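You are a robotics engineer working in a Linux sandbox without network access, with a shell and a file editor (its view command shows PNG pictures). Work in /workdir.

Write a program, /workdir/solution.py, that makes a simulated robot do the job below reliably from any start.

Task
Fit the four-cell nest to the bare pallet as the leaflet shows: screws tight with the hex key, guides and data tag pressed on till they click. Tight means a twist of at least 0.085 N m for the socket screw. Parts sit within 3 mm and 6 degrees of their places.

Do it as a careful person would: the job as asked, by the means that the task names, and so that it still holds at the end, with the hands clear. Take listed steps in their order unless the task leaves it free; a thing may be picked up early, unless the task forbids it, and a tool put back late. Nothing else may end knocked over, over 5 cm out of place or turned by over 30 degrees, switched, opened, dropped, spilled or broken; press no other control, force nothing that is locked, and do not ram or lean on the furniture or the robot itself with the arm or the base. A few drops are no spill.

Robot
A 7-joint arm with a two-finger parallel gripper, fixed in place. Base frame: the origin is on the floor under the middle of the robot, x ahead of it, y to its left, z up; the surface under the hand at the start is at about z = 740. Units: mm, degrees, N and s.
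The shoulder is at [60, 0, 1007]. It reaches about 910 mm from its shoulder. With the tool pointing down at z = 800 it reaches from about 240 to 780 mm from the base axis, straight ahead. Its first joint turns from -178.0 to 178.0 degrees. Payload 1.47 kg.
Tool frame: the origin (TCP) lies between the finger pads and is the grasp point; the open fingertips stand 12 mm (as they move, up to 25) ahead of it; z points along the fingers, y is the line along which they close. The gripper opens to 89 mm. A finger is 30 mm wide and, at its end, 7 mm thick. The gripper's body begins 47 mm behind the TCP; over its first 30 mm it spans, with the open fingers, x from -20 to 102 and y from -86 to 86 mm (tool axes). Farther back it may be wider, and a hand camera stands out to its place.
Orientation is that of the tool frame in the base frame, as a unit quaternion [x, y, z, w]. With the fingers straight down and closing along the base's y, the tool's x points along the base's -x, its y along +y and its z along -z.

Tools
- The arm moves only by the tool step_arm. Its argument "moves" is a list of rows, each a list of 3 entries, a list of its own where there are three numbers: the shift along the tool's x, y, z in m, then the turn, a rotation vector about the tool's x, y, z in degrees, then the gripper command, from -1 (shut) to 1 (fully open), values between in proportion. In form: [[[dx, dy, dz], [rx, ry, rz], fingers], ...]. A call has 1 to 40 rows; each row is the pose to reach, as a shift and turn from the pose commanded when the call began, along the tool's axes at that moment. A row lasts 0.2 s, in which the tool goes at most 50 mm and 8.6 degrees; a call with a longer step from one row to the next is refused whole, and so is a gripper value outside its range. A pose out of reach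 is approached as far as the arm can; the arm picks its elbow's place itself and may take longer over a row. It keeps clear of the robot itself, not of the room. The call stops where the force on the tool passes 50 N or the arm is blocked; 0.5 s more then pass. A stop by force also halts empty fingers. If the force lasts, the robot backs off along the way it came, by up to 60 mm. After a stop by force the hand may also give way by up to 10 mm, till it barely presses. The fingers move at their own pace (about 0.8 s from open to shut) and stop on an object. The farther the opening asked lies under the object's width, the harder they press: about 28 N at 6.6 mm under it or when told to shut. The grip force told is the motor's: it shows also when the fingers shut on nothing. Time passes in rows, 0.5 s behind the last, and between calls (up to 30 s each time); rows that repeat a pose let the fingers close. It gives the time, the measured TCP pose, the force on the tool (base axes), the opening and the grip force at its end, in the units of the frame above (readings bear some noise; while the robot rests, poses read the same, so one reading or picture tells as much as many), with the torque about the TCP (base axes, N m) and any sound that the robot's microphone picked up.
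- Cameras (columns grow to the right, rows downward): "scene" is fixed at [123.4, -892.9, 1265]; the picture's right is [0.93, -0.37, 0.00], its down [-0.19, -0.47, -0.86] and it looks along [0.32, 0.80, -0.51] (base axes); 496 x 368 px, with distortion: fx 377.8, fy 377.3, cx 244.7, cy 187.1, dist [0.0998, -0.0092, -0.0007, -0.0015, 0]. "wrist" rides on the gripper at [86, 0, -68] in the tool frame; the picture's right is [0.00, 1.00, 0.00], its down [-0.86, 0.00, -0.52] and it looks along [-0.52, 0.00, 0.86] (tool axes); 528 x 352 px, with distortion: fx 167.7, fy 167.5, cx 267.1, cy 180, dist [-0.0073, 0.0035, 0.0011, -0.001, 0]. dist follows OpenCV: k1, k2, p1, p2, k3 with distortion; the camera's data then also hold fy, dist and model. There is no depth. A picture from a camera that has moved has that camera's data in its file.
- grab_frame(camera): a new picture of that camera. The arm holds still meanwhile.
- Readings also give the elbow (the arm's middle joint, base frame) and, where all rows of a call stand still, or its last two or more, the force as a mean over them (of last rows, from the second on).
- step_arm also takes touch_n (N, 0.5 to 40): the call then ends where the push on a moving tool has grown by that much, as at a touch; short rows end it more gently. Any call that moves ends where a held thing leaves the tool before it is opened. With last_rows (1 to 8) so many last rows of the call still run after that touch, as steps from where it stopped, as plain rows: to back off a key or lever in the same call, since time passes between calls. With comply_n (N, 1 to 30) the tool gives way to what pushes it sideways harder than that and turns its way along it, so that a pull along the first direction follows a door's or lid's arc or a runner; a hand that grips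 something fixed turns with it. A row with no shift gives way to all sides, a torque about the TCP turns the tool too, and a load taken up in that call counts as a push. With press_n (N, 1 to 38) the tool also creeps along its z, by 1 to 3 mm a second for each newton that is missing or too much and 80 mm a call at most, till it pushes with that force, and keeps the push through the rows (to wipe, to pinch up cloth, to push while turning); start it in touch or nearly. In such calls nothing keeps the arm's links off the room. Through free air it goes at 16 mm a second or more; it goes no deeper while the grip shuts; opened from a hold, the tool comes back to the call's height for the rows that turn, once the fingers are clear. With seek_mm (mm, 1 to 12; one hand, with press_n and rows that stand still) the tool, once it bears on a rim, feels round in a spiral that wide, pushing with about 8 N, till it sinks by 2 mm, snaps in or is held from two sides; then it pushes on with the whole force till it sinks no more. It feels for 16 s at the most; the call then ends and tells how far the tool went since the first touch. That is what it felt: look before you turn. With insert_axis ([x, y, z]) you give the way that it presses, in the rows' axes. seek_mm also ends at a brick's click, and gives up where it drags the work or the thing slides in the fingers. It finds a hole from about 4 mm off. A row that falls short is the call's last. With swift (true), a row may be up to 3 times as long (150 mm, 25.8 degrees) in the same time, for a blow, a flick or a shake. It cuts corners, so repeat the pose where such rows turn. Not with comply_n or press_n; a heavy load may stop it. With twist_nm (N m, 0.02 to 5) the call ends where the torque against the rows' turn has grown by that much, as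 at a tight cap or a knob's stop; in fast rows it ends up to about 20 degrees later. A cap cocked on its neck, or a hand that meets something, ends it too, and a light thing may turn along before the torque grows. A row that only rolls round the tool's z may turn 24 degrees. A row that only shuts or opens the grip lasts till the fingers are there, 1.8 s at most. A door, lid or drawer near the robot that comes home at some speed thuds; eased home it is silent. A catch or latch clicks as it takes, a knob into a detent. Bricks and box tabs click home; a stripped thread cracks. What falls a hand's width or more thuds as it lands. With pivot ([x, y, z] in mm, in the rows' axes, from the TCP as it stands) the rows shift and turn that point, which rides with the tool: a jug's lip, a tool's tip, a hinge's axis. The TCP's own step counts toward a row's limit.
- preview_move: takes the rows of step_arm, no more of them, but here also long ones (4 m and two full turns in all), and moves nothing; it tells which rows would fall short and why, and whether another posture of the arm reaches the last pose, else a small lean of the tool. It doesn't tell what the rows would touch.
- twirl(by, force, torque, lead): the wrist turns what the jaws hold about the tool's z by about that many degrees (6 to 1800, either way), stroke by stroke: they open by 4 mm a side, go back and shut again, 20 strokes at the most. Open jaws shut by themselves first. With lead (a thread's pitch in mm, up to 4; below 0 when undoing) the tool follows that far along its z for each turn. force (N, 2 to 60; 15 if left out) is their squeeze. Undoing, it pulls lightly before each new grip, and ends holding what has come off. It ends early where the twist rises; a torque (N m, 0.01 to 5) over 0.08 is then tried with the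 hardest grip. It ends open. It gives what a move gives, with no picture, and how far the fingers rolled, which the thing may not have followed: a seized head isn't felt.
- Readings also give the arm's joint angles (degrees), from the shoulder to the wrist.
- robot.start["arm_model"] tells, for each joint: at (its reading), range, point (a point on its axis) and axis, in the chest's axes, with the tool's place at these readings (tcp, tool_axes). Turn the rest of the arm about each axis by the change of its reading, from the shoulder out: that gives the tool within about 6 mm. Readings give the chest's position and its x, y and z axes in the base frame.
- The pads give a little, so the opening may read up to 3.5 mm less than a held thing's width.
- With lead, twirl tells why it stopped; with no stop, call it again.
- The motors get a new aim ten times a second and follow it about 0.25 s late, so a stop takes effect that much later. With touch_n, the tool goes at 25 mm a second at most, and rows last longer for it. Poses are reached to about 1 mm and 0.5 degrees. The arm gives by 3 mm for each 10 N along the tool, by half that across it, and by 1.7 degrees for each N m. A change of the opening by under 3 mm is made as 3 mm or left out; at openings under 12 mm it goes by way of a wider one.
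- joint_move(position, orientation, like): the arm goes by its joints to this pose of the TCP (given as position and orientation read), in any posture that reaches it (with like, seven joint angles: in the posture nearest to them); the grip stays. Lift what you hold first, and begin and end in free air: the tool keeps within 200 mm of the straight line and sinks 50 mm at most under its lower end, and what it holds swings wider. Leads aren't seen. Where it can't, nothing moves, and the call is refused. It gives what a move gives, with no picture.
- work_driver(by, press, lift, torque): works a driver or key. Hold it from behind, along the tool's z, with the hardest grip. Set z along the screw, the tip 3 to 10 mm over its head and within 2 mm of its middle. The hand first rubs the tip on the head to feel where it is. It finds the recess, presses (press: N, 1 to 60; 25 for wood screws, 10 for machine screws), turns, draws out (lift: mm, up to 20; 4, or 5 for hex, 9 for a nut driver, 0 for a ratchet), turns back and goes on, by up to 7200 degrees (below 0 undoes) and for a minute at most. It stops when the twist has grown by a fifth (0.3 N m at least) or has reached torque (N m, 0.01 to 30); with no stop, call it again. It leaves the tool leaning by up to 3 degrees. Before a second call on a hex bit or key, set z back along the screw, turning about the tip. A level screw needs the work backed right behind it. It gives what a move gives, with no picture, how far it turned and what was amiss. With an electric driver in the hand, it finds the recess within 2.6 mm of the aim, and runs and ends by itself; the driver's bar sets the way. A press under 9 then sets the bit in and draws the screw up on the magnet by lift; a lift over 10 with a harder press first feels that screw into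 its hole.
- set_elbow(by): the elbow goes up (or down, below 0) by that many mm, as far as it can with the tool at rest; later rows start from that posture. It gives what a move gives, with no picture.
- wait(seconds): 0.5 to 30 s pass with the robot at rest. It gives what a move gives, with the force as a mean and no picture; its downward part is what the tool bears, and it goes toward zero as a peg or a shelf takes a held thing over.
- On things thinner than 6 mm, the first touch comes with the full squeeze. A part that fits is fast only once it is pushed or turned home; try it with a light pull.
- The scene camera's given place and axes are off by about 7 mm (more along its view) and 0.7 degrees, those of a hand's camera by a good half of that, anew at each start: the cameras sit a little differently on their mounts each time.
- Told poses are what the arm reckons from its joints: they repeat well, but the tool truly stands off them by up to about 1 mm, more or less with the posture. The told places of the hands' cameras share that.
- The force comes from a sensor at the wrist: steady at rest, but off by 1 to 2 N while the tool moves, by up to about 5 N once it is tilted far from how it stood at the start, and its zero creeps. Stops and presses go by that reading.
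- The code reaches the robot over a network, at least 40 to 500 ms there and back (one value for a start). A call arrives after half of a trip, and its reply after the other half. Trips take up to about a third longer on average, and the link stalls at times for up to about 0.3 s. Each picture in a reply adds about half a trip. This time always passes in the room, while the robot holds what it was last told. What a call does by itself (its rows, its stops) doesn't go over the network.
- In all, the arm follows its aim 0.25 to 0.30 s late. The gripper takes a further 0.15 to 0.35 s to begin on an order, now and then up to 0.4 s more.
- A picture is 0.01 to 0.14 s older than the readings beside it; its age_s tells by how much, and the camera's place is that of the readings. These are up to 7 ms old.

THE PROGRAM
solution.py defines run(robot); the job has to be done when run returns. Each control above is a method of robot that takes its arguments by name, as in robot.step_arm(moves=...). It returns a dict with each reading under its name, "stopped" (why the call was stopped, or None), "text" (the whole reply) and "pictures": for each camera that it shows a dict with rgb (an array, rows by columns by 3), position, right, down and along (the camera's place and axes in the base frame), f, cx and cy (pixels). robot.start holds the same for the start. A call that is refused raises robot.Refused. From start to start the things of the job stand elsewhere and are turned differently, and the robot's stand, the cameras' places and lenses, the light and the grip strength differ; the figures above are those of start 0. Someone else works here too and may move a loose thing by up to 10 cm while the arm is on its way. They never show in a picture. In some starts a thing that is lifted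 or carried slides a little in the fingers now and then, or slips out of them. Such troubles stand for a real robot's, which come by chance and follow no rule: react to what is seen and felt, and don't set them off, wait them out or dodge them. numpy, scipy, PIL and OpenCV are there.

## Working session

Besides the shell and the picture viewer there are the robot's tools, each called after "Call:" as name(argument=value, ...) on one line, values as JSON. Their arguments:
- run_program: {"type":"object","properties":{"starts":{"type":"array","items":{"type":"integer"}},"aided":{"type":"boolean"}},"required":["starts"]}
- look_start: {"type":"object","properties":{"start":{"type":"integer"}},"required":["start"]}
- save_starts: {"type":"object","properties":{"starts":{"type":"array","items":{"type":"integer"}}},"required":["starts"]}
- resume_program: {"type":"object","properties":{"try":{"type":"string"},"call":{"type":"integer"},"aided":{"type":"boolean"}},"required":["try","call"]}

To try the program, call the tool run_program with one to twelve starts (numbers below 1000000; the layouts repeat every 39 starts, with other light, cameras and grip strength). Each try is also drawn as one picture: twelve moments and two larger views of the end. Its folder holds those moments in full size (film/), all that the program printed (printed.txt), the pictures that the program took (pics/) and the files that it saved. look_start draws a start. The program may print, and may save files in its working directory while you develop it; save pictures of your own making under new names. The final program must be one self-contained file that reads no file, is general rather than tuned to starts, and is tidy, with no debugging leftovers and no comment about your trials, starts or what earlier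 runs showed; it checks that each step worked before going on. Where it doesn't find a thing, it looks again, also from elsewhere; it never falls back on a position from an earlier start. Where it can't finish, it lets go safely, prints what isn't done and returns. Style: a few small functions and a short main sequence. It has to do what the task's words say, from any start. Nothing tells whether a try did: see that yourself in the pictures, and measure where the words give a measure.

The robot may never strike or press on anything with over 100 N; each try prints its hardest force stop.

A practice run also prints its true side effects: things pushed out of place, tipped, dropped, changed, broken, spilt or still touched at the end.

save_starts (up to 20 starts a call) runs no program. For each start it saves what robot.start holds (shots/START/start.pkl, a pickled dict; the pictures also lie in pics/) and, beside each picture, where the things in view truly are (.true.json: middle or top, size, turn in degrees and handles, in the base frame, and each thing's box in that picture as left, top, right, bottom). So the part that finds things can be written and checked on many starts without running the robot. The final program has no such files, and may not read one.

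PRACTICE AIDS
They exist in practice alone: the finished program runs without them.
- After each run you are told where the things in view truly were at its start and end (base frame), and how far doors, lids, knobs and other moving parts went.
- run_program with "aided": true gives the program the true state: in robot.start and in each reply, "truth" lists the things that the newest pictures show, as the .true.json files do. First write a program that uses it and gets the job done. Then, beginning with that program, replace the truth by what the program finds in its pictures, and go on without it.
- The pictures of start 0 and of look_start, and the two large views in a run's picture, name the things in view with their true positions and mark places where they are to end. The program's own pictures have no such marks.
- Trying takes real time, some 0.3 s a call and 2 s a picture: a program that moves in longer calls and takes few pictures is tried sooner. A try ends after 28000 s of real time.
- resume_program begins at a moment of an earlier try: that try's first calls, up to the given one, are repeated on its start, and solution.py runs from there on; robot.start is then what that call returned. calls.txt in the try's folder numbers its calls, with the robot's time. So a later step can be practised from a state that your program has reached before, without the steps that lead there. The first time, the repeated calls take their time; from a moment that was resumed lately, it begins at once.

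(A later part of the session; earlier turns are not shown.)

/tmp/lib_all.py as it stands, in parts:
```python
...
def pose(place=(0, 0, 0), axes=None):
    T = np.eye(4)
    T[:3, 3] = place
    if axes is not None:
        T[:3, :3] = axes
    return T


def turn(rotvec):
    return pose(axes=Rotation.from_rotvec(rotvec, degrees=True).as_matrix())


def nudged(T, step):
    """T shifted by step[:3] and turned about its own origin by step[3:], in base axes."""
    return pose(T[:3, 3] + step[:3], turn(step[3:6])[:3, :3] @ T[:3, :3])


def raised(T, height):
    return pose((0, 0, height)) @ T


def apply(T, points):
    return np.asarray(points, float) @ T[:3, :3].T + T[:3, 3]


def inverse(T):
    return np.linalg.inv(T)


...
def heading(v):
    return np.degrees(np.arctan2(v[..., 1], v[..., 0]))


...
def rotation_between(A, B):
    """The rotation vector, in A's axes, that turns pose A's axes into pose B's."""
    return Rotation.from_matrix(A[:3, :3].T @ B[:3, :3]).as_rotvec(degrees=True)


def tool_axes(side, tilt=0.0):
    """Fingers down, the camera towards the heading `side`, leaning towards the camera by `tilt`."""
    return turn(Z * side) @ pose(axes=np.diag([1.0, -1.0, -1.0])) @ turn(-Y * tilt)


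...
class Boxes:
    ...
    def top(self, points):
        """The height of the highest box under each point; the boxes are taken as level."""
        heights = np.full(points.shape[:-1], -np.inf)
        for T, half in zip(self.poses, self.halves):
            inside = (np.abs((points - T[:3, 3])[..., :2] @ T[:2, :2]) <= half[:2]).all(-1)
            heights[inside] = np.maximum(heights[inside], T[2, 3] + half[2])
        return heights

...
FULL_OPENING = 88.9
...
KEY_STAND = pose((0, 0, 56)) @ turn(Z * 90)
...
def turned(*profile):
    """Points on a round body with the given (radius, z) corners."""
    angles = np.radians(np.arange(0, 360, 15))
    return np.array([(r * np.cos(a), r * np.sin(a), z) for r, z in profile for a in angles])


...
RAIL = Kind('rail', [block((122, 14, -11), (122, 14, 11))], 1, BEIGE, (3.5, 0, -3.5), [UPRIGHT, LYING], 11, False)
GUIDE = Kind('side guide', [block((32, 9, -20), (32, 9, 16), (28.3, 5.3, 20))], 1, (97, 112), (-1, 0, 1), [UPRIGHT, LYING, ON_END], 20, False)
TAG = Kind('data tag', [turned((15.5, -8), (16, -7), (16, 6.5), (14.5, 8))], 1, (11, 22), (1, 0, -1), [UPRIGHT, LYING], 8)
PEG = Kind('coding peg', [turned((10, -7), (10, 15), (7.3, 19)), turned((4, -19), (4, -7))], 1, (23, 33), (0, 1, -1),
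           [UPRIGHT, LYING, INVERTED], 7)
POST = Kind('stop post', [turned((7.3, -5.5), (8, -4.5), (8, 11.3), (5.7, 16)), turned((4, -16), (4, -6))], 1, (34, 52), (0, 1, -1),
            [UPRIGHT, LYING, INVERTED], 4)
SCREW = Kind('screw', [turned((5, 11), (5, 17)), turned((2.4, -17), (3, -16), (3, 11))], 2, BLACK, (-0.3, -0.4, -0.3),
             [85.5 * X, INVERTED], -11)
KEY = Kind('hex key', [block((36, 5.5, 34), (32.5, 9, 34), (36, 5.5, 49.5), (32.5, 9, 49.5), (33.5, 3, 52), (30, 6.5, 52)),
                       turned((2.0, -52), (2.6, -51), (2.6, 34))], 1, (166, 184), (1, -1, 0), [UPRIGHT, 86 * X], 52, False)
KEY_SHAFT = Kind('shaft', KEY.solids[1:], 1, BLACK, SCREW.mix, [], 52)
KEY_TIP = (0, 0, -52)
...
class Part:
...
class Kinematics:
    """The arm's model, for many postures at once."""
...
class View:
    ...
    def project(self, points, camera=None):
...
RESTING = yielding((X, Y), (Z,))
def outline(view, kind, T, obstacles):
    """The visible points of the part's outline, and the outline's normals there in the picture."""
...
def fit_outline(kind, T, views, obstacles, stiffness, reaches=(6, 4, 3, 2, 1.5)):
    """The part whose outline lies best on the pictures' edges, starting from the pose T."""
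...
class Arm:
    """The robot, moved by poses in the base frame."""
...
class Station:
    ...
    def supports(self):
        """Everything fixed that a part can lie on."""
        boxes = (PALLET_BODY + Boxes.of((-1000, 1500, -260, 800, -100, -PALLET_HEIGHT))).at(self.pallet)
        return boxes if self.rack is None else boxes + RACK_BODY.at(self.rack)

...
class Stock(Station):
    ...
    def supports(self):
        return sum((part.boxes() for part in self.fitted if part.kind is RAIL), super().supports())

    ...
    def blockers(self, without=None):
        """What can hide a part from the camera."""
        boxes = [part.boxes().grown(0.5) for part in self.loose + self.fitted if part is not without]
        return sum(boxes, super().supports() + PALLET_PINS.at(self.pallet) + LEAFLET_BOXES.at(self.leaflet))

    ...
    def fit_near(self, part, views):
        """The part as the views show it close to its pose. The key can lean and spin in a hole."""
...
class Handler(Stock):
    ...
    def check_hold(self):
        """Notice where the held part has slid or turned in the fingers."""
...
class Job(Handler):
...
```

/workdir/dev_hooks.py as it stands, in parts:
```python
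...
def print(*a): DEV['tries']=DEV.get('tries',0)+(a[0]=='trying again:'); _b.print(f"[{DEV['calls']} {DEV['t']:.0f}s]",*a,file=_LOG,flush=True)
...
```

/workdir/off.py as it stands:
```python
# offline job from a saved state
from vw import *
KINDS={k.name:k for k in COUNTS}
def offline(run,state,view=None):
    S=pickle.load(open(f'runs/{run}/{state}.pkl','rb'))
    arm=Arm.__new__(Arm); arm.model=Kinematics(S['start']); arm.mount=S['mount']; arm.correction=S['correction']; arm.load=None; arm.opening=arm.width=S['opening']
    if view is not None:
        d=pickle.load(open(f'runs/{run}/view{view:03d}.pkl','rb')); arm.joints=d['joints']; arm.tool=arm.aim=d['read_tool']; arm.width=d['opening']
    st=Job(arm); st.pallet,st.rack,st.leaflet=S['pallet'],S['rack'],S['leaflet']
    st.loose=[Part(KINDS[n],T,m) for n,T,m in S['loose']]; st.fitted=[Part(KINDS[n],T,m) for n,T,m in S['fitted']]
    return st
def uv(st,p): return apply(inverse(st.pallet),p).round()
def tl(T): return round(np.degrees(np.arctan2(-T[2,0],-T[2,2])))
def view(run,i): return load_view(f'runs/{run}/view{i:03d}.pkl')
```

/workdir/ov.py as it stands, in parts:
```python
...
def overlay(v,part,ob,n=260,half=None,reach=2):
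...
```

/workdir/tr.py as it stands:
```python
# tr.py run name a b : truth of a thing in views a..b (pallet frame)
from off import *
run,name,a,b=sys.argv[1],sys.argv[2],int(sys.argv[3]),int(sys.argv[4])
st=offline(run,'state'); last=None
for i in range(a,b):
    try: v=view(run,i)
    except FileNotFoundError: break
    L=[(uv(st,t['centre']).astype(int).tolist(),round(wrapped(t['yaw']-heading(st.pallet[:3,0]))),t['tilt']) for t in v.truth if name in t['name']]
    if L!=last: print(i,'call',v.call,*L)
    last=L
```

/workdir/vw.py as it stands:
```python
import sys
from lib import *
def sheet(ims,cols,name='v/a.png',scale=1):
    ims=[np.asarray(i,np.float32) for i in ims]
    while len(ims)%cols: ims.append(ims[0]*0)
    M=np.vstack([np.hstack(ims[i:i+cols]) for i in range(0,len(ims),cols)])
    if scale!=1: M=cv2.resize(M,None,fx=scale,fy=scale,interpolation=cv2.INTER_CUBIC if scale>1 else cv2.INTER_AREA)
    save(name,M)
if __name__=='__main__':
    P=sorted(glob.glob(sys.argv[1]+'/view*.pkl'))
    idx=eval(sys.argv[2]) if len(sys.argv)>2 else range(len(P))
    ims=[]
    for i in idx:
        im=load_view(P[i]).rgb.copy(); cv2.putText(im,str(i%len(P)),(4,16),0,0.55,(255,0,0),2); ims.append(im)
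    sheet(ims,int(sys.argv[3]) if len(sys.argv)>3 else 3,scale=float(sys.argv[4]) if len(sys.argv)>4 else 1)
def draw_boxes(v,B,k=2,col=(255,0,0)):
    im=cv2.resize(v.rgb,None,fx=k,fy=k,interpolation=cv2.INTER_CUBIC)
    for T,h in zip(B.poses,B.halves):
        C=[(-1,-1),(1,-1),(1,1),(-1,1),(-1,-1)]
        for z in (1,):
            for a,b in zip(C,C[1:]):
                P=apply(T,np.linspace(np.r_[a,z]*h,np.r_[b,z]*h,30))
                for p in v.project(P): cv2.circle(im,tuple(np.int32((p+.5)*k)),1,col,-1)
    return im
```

View /workdir/v/a.png

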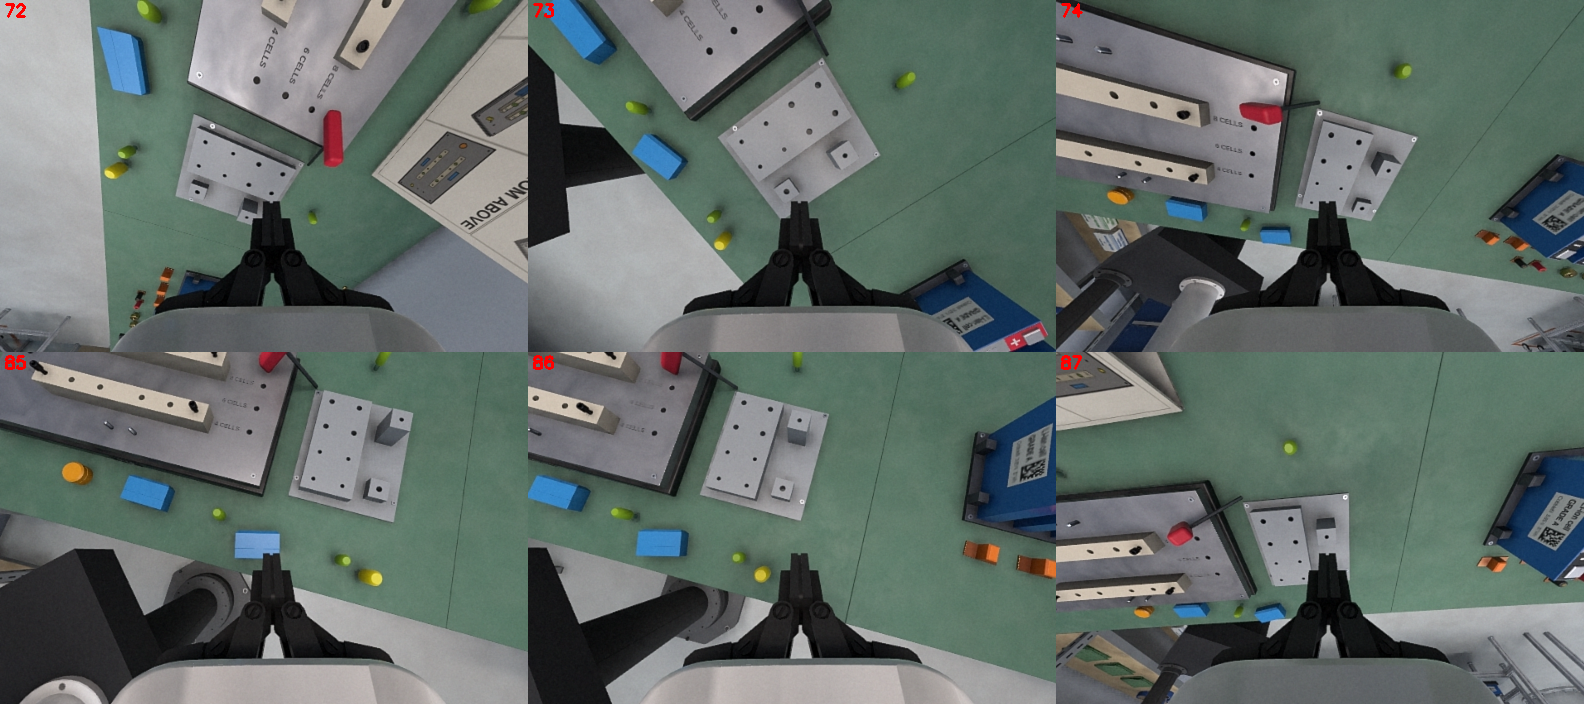

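```bash
cd /workdir && for r in 031_start5 031_start6 031_start9 031_start10 031_start11 030_start0 030_start3; do echo $r; grep -A14 "PUT BACK" runs/$r/log.txt | grep -E "key tip|hold hex|felt|way in" | sed -E 's/ +/ /g' | cut -c1-130 | tr '\n' ';' | sed -E 's/\[[0-9]+ [0-9]+s\]//g' | cut -c1-700; echo; done; grep -A3 "take side guide \[ 152" runs/031_start9/log.txt | head -8; cat > t8.py <<'E'
from off import *
from ov import overlay
st=offline('031_start6','state458',96); arm=st.arm
v=view('031_start6',96); arm.look=lambda: v
st.loose=[p for p in st.loose if p.kind is not KEY]
ims=[]
arm.load=Part(KEY,inverse(pose((0,0,KEY_TIP[2]+112))@tool_axes(0)))
st.check_hold(); print(apply(arm.load.pose,KEY_TIP), rotation_between(arm.load.pose,turn(X*180)))
k=Part(KEY,v.tool@arm.load.pose)
im=cv2.resize(v.rgb[100:260,190:350],None,fx=4,fy=4,interpolation=cv2.INTER_CUBIC)
for kind in (KEY,KEY_SHAFT):
    for p in v.project(outline(v,kind,k.pose,st.blockers())[0]): cv2.circle(im,tuple(np.int32((p-[190,100]+.5)*4)),1,(255,255,0),-1)
for p in v.project(apply(st.rack,turned((3.1,40)))): cv2.circle(im,tuple(np.int32((p-[190,100]+.5)*4)),1,(0,255,255),-1)
ims.append(im)
st=offline('031_start9','state482',115); v=view('031_start9',115)
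g=[p for p in st.loose if p.kind is GUIDE][0]; s=st.fit_near(g,[v]); ims.append(overlay(v,s,st.blockers(g),640)); print(s.match)
ims.append(cv2.resize(view('031_start1',25).rgb[:,88:440],(640,640)))
ims.append(cv2.resize(view('031_start1',26).rgb[:,88:440],(640,640)))
sheet(ims,2,scale=0.9)
E
python3 t8.py
```

```text
031_start5
 key tip in tool [ -1.7 -0.4 112.5]; hold hex key true-est [ 0.88 -0.08 1.09] tilt 0 0.5 yaw 0.0 0.2 ('in tool', array([ 0.9, 0.1, -1.1])); felt -1.4; felt None; way in True; felt None; key tip in tool [ -1.5 -0.3 109. ]; hold hex key true-est [ 1.61 -0.17 0.67] tilt 0 0.3 yaw 0.0 -0.0 ('in tool', array([ 1.6, 0.2, -0.7])); felt -1.1; felt None; way in True; felt None; key tip in tool [ -1.3 -0.4 110.5]; hold hex key true-est [0.71 0.02 0.99] tilt 0 0.2 yaw 0.0 0.2 ('in tool', array([ 0.7, -0. , -1. ])); felt -1.0; felt None; way in True; felt None; key tip in tool [ -1.5 -0.3 103.8]; hold hex key true-est [ 0.89 -0.04 0.79] tilt 0 0.4 yaw 0.0 0.1 ('in tool', array([ 0.9, 0. , -0.8])); felt 

031_start6
 key tip in tool [ -1.8 1.6 107.3]; hold hex key true-est [0.31 1.8 1.45] tilt 1 0.2 yaw 45.0 45.0 ('in tool', array([ 1.5, -1.1, -1.4])); felt -1.3; felt 0.0; felt 0.2; felt 0.2; felt -0.0; felt -0.1; key tip in tool [ -1.8 1.7 115.1]; hold hex key true-est [0.45 1.84 1.56] tilt 1 0.2 yaw 45.0 45.1 ('in tool', array([ 1.6, -1. , -1.6])); felt -1.2; felt -0.2; felt -0.1; felt -0.2; felt -0.2; felt -0.2;

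031_start9
 key tip in tool [ 0.3 0.2 98.9]; hold hex key true-est [0.51 0.73 0.94] tilt 0 0.3 yaw 45.0 45.0 ('in tool', array([ 0.9, -0.2, -0.9])); felt None; felt None;

031_start10
 key tip in tool [-0. -0.1 98.5]; hold hex key true-est [ 0.19 -0.53 0.96] tilt 0 0.2 yaw 0.0 -0.3 ('in tool', array([ 0.2, 0.5, -1. ])); felt None; felt None;

031_start11
 key tip in tool [ -0.7 0. 110.7]; hold hex key true-est [0.55 0.75 0.65] tilt 0 0.1 yaw 0.0 -0.1 ('in tool', array([ 0.5, -0.8, -0.7])); felt None; felt None; key tip in tool [ -0.3 0.1 111.2]; hold hex key true-est [ 0.27 -0.05 0.71] tilt 0 0.1 yaw 0.0 0.0 ('in tool', array([ 0.3, 0.1, -0.7])); felt None; felt None; key tip in tool [ -1. 0. 107.7]; hold hex key true-est [0.26 0.5 0.13] tilt 0 0.2 yaw 0.0 0.2 ('in tool', array([ 0.3, -0.5, -0.1])); felt 1.9; felt None; way in True; felt None; key tip in tool [ -1.4 0. 104.8]; hold hex key true-est [ 0.98 -0.11 0.36] tilt 0 0.6 yaw 0.0 -0.3 ('in tool', array([ 1. , 0.1, -0.3])); felt -1.2; way in True; felt None; felt -0.5; felt -2.0; felt -

030_start0
 key tip in tool [ -1.1 0.1 107.4]; hold hex key true-est [0.6 0.08 0.32] tilt 0 0.4 yaw 0.0 0.4 ('in tool', array([ 0.6, -0.1, -0.3])); felt None; felt None; key tip in tool [ -1.2 0.1 109.4]; hold hex key true-est [ 0.73 -0.16 0.93] tilt 0 0.4 yaw 0.0 -0.2 ('in tool', array([ 0.7, 0.2, -0.9])); felt None; felt None; key tip in tool [ 1. 0.2 99. ]; hold hex key true-est [0.77 0.42 0.34] tilt 0 0.1 yaw 0.0 -0.3 ('in tool', array([ 0.8, -0.4, -0.4])); felt None; felt None; felt 0.2;

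030_start3
 key tip in tool [-1.2 0.1 98.5]; hold hex key true-est [1.11 0.36 0.73] tilt 0 0.1 yaw 0.0 -0.1 ('in tool', array([ 1.1, -0.4, -0.7])); felt None; felt None; felt 0.2;

[487 970s] take side guide [ 152. -190.  -21.] m0.84 cost 3.6 w 64 79 tilts 45 -45 to [ -0. -85.  20.] view 115
[491 977s]     near 115 [-3.3  2.9  0. ] m0.73
[491 977s] trying again: the side guide has moved
[496 987s] take side guide [ 152. -190.  -21.] m0.79 cost 3.6 w 64 79 tilts 45 -45 to [ -0. -85.  20.] view 118
[500 992s]     near 118 [-3.1  3.5  0. ] m0.73
[500 992s] trying again: the side guide has moved
[505 1002s] take side guide [ 152. -190.  -21.] m0.78 cost 3.6 w 64 79 tilts 45 -45 to [ -0. -85.  20.] view 121
[509 1008s]     near 121 [-3.1  3.1  0. ] m0.76
[ -1.63   1.84 114.98] [ 0.86  0.29 -0.  ]
0.7285121322620007
```

View /workdir/v/a.png

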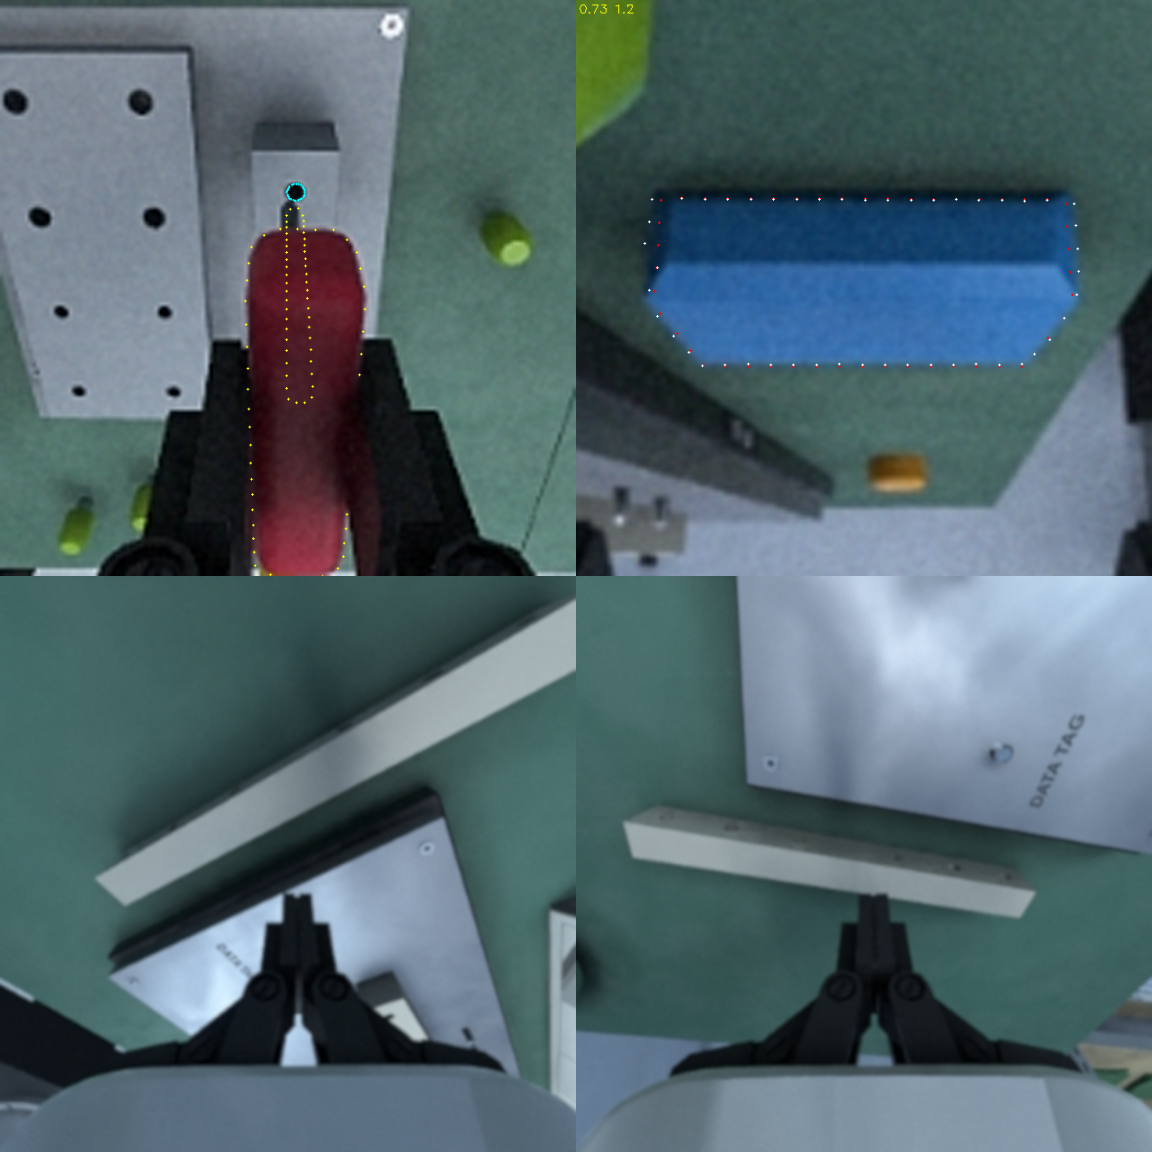

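```bash
cd /workdir && for r in 031_start5 031_start11 031_start10; do echo $r; grep -E "rub 17|=== tighten|PUT BACK|take hex" runs/$r/log.txt | sed -E 's/.*rub 17 5.2 e \[ *([-0-9.]+) +([-0-9.]+) +([-0-9.]+) *\].*end \[ *([-0-9.]+) +([-0-9.]+) +([-0-9.]+) *\].* ([-0-9.]+) (True|False)/\3(\6,\7)/; s/.*=== tighten.*/\nT:/; s/.*PUT BACK/PB/; s/.*take hex.*/take/' | tr '\n' ' '; echo; done; cat t5.py; python3 tr.py 031_start9 guide 110 118
```

```text
031_start5
 T: take 98.4(-2.1,0.0) 101.7(-3.1,0.01) 101.6(-4.,0.01) 101.8(-5.,0.0) 106.6(-8.1,0.01) 106.2(-6.2,0.0) 106.3(-9.4,0.0)  T: PB take 99.6(-5.1,0.01) 99.6(-5.9,0.0) 99.4(-6.7,-0.02) 99.3(-7.3,-0.01) 99.6(-8.5,-0.02) 99.4(-6.5,-0.02) PB take 98.9(-9.6,-0.01)  T: 105.5(-2.5,0.0) 105.5(-3.4,0.0) PB take 104.2(-6.,0.01) 104.3(-7.6,0.0) 104.2(-8.5,-0.01) 104.1(-6.5,-0.01) 104.1(-9.5,-0.01)  T: 104.1(-2.5,-0.01) 104.(-2.9,0.0) 104.(-4.2,-0.01) 103.8(-4.7,0.0) 104.1(-6.1,-0.01) 104.(-8.9,-0.01) 103.9(-9.5,-0.02) PB 
031_start11
 T: take 98.9(-4.8,0.01) 104.6(-6.,0.03) PB take 97.8(-6.,0.02) 97.8(-6.9,0.02) 97.6(-7.6,0.03) 97.6(-8.6,0.0) 97.6(-9.2,0.01)  T: 97.7(-1.7,0.01) 97.8(-2.7,0.01) 97.7(-3.6,0.0) 97.8(-4.4,0.02) 97.7(-5.3,0.01) 104.8(-6.5,0.01) 104.9(-9.8,0.01)  T: 104.6(-2.2,0.02) 104.6(-3.2,0.02) 104.4(-3.9,0.02) PB take 103.8(-4.8,0.01) 103.8(-5.5,0.01) 103.7(-6.3,-0.01) PB take 104.9(-9.6,0.01)  T: 105.3(-2.7,0.0) 105.(-3.2,0.02) 105.1(-4.1,0.01) 105.1(-5.,0.02) 105.2(-5.9,0.02) 105.2(-6.8,0.02) 105.2(-9.6,0.01) PB PB 
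031_start10
 T: take 98.9(-5.,0.02) 98.6(-5.2,-0.01) 98.8(-6.3,0.01) 98.5(-6.9,0.01) 98.8(-8.2,0.02) 98.4(-8.4,0.02) 98.8(-9.5,0.01)  T: 98.8(-4.8,0.02) 98.8(-5.5,0.01) 98.8(-6.5,0.01) 98.6(-7.1,0.01) 98.7(-8.3,0.01) 98.6(-8.9,0.01) 98.6(-9.4,0.0)  T: 98.5(-4.7,0.01) 98.4(-5.5,0.01) 98.7(-6.4,0.0) 98.6(-7.4,0.02) 98.5(-8.1,0.01) 98.5(-8.8,0.0) 98.6(-9.5,0.0)  T: 98.3(-4.7,-0.01) 98.5(-5.5,0.02) 98.4(-6.1,0.01) 98.4(-7.1,0.02) 98.4(-8.1,0.01) 98.4(-8.9,0.0) 98.3(-9.3,0.01) PB 
import sys,os
from t2 import *
KINDS={k.name:k for k in COUNTS}
def stock(run):
    S,V=load_run(run); V=V[S['first']:]
    st=Stock(FA(S)); st.pallet=S['pallet']; st.rack=S['rack']
    if 'loose' not in S or os.environ.get('RE'):
        st.search_leaflet(V); st.search(V,WHOLE_BENCH)
        S['leaflet']=st.leaflet; S['loose']=[(p.kind.name,p.pose,p.match) for p in st.loose]; pickle.dump(S,open(run+'/state.pkl','wb'))
    st.leaflet=S['leaflet']; st.loose=[Part(KINDS[n],T,m) for n,T,m in S['loose']]
    return S,V,st
STEPS=[(RAIL,p,0) for p in RAIL_PLACES]+[(SCREW,p,28) for p in SCREW_HOLES]+[(GUIDE,p,0) for p in GUIDE_PLACES]+[(POST,p,22) for p in POST_HOLES]+[(PEG,FOUR_CELL_HOLE,0),(TAG,TAG_STUD,0)]
def tl(T): return round(np.degrees(np.arctan2(-T[2,0],-T[2,2])))
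if __name__=='__main__':
  for run in sys.argv[1:]:
    S,V,st=stock(run); print(run,len(st.loose),[r for k in COUNTS for r in [report([p for p in st.loose if p.kind is k],k,S['truth'],st)] if '!!' in r]); out=[]
    for kind,(x,y),lv in STEPS[:int(os.environ.get('N',20))]:
        G=st.pallet@pose((x,y,lv+kind.seat)); t0=time.time()
        E=((0,0),(7,.2),(11,.5),(15,1.2)) if kind is SCREW else ((0,0),); GG=np.vstack([alike(kind,raised(G,h)) for h,c in E]); GC=np.repeat([c for h,c in E],len(GG)//len(E))
        P=[(plan_move(st.arm.model,p,GG,GC,st.scene(p)),p) for p in st.loose if p.kind is kind]
        if not P: out.append(f'{kind.name[-5:]} none'); continue
        pl,p=min(P,key=lambda c:np.inf if c[0] is None else c[0].cost)
        if pl is None:
            stg=np.vstack([alike(kind,st.pallet@pose((-165,-75,0))@turn(Z*a)@r) for a in range(0,360,45) for r in kind.rests[:2]])
            p2=plan_move(st.arm.model,p,stg,np.zeros(len(stg)),st.scene(p)) if len(stg) else None
            out.append(f"{kind.name[-5:]} !!NO uv{np.round(apply(inverse(st.pallet),p.place))} ax{heading((inverse(st.pallet)@p.pose)[:3,2]):.0f} stage {None if p2 is None else (round(p2.cost,1),round(p2.width),tl(p2.pick))} {time.time()-t0:.0f}s")
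        else: out.append(f"{kind.name[-5:]} {pl.cost:.1f} w{pl.width:.0f} {tl(pl.pick)}/{tl(pl.put)}"+(f" {time.time()-t0:.0f}s" if time.time()-t0>3 else ''))
        st.loose.remove(p); st.fitted.append(Part(kind,G))
    print('   ',' | '.join(out))
110 call 458 ([48, -172, -10], -21, 0) ([153, -190, -21], 83, 90)
111 call 464 ([-1, 86, 65], 0, 0) ([153, -190, -21], 83, 90)
112 call 482 ([0, 87, 20], 0, 0) ([153, -190, -21], 83, 90)
```

```bash
cd /workdir && cat > t8.py <<'E'
from off import *
from ov import overlay,tpose
st=offline('031_start9','state482',115); V=[view('031_start9',i) for i in (113,114,115)]
g=[p for p in st.loose if p.kind is GUIDE][0]; print(g.pose, g.match); bl=st.blockers(g)
t=[t for t in V[0].truth if 'guide' in t['name'] and t['tilt']>45][0]; print(t)
ims=[]
for flip in (0,180):
    T=nudged(g.pose,np.r_[0,0,0,0,0,flip])
    for W in (V[:1],V[1:2],V[2:],V[:2],V):
        p=fit_outline(GUIDE,T,W,bl,RESTING); print(flip,len(W),round(p.match,2),p.place-t['centre'])
    ims+=[overlay(v,p,bl,400) for v in V]
sheet(ims,3)
E
python3 t8.py
```

```text
[[  0.78  -0.     0.62 352.65]
 [  0.62   0.    -0.78 144.01]
 [ -0.     1.     0.   748.94]
 [  0.     0.     0.     1.  ]] 0.877913084085072
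{'name': 'side guide', 'centre': [353.0, 144.0, 749.0], 'size': [64.0, 18.0, 40.0], 'yaw': 38.0, 'tilt': 90, 'foot_top_z': [740.0, 758.0]}
0 1 0.72 [ 0.33  0.22 -0.06]
0 1 0.85 [-0.44  1.14 -0.06]
0 1 0.73 [-3.46  3.69 -0.06]
0 2 0.83 [-0.18  0.75 -0.06]
0 3 0.83 [-0.41  0.9  -0.06]
180 1 0.67 [-0.62  1.3  -0.06]
180 1 0.71 [-2.11  3.31 -0.06]
180 1 0.73 [-5.88  6.89 -0.06]
180 2 0.62 [-1.27  2.15 -0.06]
180 3 0.59 [-1.79  2.69 -0.06]
```

View /workdir/v/a.png

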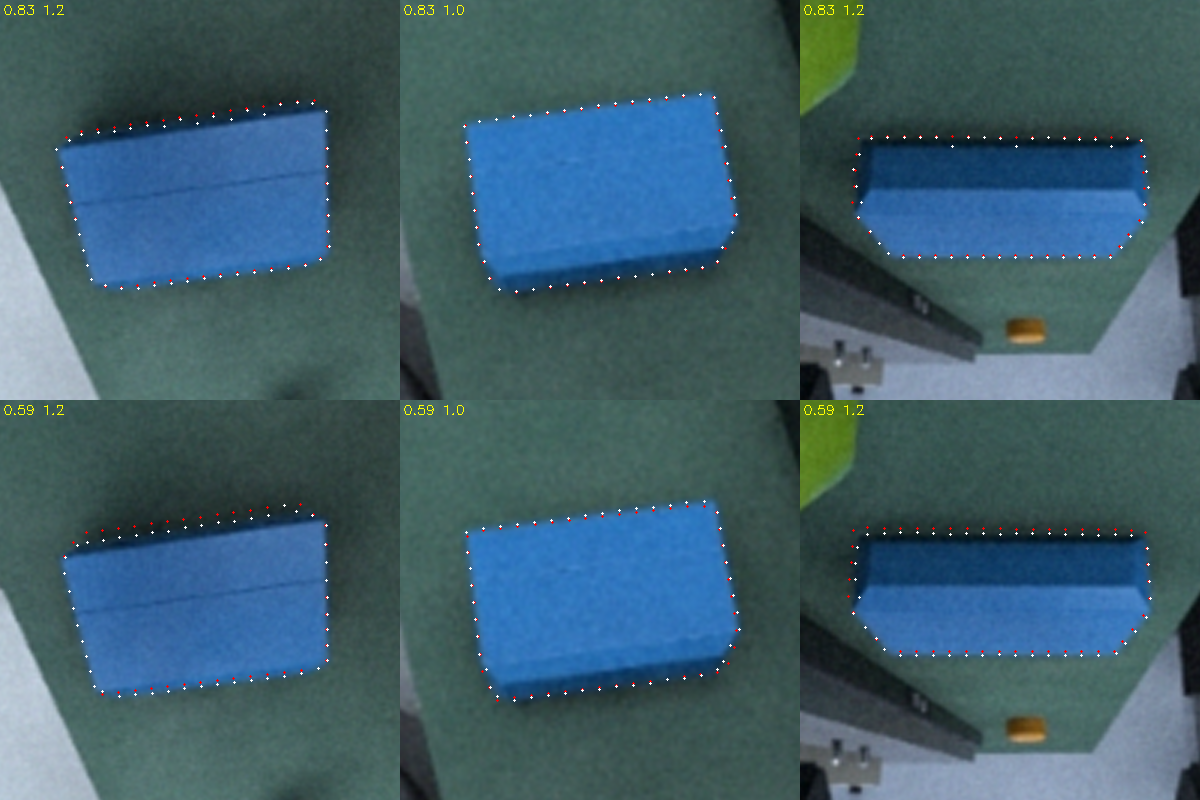

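```bash
cd /workdir && cat t7.py | head -50; ls shots/8 shots/8/pics; python3 -c "
import json,glob
for f in glob.glob('shots/8/**/*.true.json',recursive=True): print(f,[(t['name'],t['centre'],t['yaw'],t['tilt']) for t in json.load(open(f))][:30] if isinstance(json.load(open(f)),list) else json.load(open(f)).keys())
"; nproc; free -g
```

```text
from t5 import *
def goals(st,kind,xy,lv):
    G=st.pallet@pose((*xy,lv+kind.seat)); E=((0,0),(7,.2),(11,.5),(15,1.2)); GG=np.vstack([alike(kind,raised(G,h)) for h,c in E]); return GG,np.repeat([c for h,c in E],len(GG)//len(E))
for run in sys.argv[1:]:
    S,V,st=stock(run); m=st.arm.model
    for xy in RAIL_PLACES: st.fitted.append(Part(RAIL,st.pallet@pose((*xy,11))))
    st.loose=[p for p in st.loose if p.kind is not RAIL]
    stg=np.array([st.pallet@pose((-165,-75,0))@turn(Z*a)@SCREW.rests[0]@turn(Z*(k+90)) for a in range(0,360,45) for k in (0,180)])
    for p in [p for p in st.loose if p.kind is SCREW]:
        for it in range(3):
            t0=time.time()
            if plan_move(m,SCREW,(alike(SCREW,p.pose),0),(stg,0),st.scene(p),False): 
                if it: print('      now ok')
                break
            t1=time.time(); pu=plan_push(m,p,heading(st.pallet[:3,0]),st.scene(p)); I=inverse(st.pallet)
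            print(run,apply(I,p.place).round(),'ax',heading((I@p.pose)[:3,2]).round(),'d',distance(p.place,m.shoulder).round(),end=' ')
            if pu is None: print('NO PUSH'); break
            d=pu.end[:3,3]-pu.start[:3,3]
            print('cost %.1f'%pu.cost,'open',pu.opening,'shank',pu.on_shank,'way',(I[:3,:3]@d).round(),'tilt',tl(pu.start),'side',heading((I@pu.start)[:3,1]).round()+90,'t %.1f %.1f'%(t1-t0,time.time()-t1))
            p.pose=pose(d-2.5*unit(d))@p.pose; p.pose[2,3]=st.supports().top(p.place[None])[0]+4.2
shots/8:
pics
start.pkl

shots/8/pics:
000_scene.json
000_scene.png
000_scene.true.json
000_wrist.json
000_wrist.png
000_wrist.true.json
shots/8/pics/000_wrist.true.json dict_keys(['time_s', 'things'])
shots/8/pics/000_scene.true.json dict_keys(['time_s', 'things'])
2
               total        used        free      shared  buff/cache   available
Mem:               3           0           3           0           0           3
Swap:              0           0           0
```

```bash
cd /workdir && cat > world.py <<'E'
# offline worlds from the saved starts' truth
from off import *
_S=pickle.load(open('runs/031_start8/state.pkl','rb'))
_t=[t for t in _S['truth'] if t['name']=='leaflet'][0]
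LEAF=inverse(pose(_t['centre'])@turn(Z*_t['yaw']))@_S['leaflet']
NAMES={'nest rail':RAIL,'socket screw':SCREW,'side guide':GUIDE,'stop post':POST,'coding peg':PEG,'data tag':TAG}
def things(n):
    T={}
    for c in ('scene','wrist'):
        for t in json.load(open(f'shots/{n}/pics/000_{c}.true.json'))['things']: T[(t['name'],tuple(t['centre']))]=t
    return list(T.values())
def world(n,sign=1):
    S=pickle.load(open(f'shots/{n}/start.pkl','rb')); T=things(n)
    arm=Arm.__new__(Arm); arm.model=Kinematics(S); arm.load=None; arm.opening=arm.width=FULL_OPENING; arm.joints=np.array(S['joint angles']); arm.mount=_S['mount']
    st=Job(arm); get=lambda name:[t for t in T if t['name']==name]
    if get('bare pallet'): p=get('bare pallet')[0]; st.pallet=pose((*p['centre'][:2],770))@turn(Z*p['yaw'])
    else: k=get('hex key')[0]; st.pallet=pose((*k['centre'][:2],770))@turn(Z*(k['yaw']-90))@pose((-390,-30,0))
    st.rack=st.pallet@pose((390,30,-30))
    L=get('leaflet'); st.leaflet=pose(L[0]['centre'])@turn(Z*L[0]['yaw'])@LEAF if L else st.pallet@pose((0,200,-30))
    st.loose=[Part(KEY,st.rack@KEY_STAND)]
    for t in T:
        if t['name'] in NAMES:
            k=NAMES[t['name']]; P=pose(t['centre'])@turn(Z*(t['yaw']+(180 if sign<0 and k is SCREW else 0)))@turn(X*t['tilt'])
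            pts=apply(P,k.points)
            if k is SCREW and t['tilt']>60: P=raised(P,(st.supports().top(pts)-pts[:,2]).max())
            st.loose.append(Part(k,P))
    return st,bool(L)
if __name__=='__main__':
    for n in range(39):
        st,l=world(n); print(n,st.pallet[:2,3],round(heading(st.pallet[:3,0])),'leaf',uv(st,st.leaflet[:3,3])[:2] if l else None,[uv(st,p.place).astype(int).tolist() for p in st.loose if p.kind is SCREW])
E
python3 world.py
```

```text
0 [492. -95.] -90 leaf [-59. 212.] [[221, 237, -26], [422, 0, -22], [415, -178, -26], [234, -180, -26]]
1 [542. -45.] -90 leaf None [[373, 191, -26], [174, -225, -26], [444, -113, -26], [432, 45, -19]]
2 [492.   5.] -90 leaf None [[341, 145, -26], [459, 41, -26], [253, 85, -26], [362, 89, -20]]
3 [492.   5.] -90 leaf [ 55. 192.] [[219, -194, -26], [336, 90, -24], [306, -112, -23], [462, 97, -26]]
4 [344. 493.] -45 leaf None [[328, -171, -26], [260, -98, -5], [359, -66, -8], [371, 209, -26]]
5 [442.  55.] -90 leaf [ 30. 198.] [[290, -160, -26], [301, 92, -24], [438, 24, -24], [281, 228, -26]]
6 [380. 387.] -45 leaf None [[202, -197, -26], [337, -213, -26], [418, -105, -22]]
7 [380. 387.] -45 leaf None [[312, -153, -26], [119, -163, -26]]
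8 [450. 387.] -45 leaf None [[257, -158, -26], [457, -3, -26], [80, 152, -26], [384, -37, -10]]
9 [380.02 386.56] -45 leaf None [[280, 123, -26], [326, -168, -26], [276, -188, -26], [360, -57, -12]]
10 [492.  55.] -90 leaf None [[252, -80, -20], [283, -197, -26], [69, -162, -26], [309, 219, -26]]
11 [492.   5.] -90 leaf None [[359, -32, -8], [253, -65, -24], [289, -162, -26], [277, 132, -26]]
12 [380. 387.] -45 leaf None [[235, -46, -26], [192, -182, -26], [324, -180, -26], [264, -198, -26]]
13 [492.   5.] -90 leaf [ 66. 216.] [[337, 137, -26], [510, 42, -26], [328, -139, -26], [244, -93, -26]]
14 [442. 105.] -90 leaf None [[103, -187, -26], [289, -115, -23], [382, -178, -26], [419, 46, 13]]
15 [344. 493.] -45 leaf None [[363, -53, -8], [497, -33, -26], [454, -100, -26]]
16 [492.   5.] -90 leaf None [[460, 8, -26], [281, 95, -21], [157, -192, -26], [298, -188, -26]]
17 [492. -95.] -90 leaf [102. 194.] [[259, -120, -26], [343, -189, -26], [323, 90, -19], [398, -186, -26]]
18 [380. 387.] -45 leaf None [[479, -33, -26], [175, -206, -26], [450, -133, -26], [336, -125, -26]]
19 [542. 105.] -90 leaf None [[195, -183, -26], [287, 7, -10], [466, -3, -26], [264, -143, -26]]
20 [492.  55.] -90 leaf None [[497, -116, -26], [405, -42, -22], [418, -121, -23], [252, -93, -23]]
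21 [309. 457.] -45 leaf None [[211, -163, -26], [365, 11, 13], [69, -163, -26], [186, -207, -26]]
22 [492.   5.] -90 leaf None [[481, -29, -26], [399, -159, -26], [376, -105, -22]]
23 [450. 387.] -45 leaf None [[193, -162, -26], [279, -190, -26], [214, -206, -26], [344, -187, -26]]
24 [344.02 492.56] -45 leaf None [[255, -88, -23], [145, -202, -26], [-14, -206, -26], [437, 53, -23]]
25 [442.   5.] -90 leaf None [[53, 153, -26]]
26 [492.  55.] -90 leaf None [[375, -145, -26], [267, -54, -8], [418, 68, -22], [485, -98, -26]]
27 [ 387. -380.] -135 leaf None [[185, -159, -26], [433, 25, -23], [214, -225, -26], [464, 86, -26]]
28 [592. 105.] -90 leaf None [[48, -180, -26], [284, -184, -26], [433, -205, -26], [276, 175, -26]]
29 [492. -95.] -90 leaf [-15. 242.] [[361, -69, -9], [185, -231, -26], [35, -203, -26], [196, -173, -26]]
30 [442. -45.] -90 leaf [ 29. 228.] [[257, -105, -20], [-70, -188, -26], [379, 88, -24], [252, 87, -26]]
31 [380. 387.] -45 leaf None [[257, -22, -20], [257, -169, -26], [308, -202, -26], [245, -215, -26]]
32 [492. 105.] -90 leaf None [[490, -8, -26], [499, -94, -26], [408, -201, -26], [343, -149, -26]]
33 [344. 422.] -45 leaf None [[161, -178, -26], [93, -216, -26], [259, 211, -26], [330, 151, -26]]Traceback (most recent call last):
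  File "/workdir/world.py", line 30, in <module>
    st,l=world(n); print(n,st.pallet[:2,3],round(heading(st.pallet[:3,0])),'leaf',uv(st,st.leaflet[:3,3])[:2] if l else None,[uv(st,p.place).astype(int).tolist() for p in st.loose if p.kind is SCREW])
         ~~~~~^^^
  File "/workdir/world.py", line 17, in world
    else: k=get('hex key')[0]; st.pallet=pose((*k['centre'][:2],770))@turn(Z*(k['yaw']-90))@pose((-390,-30,0))
            ~~~~~~~~~~~~~~^^^
IndexError: list index out of range
```

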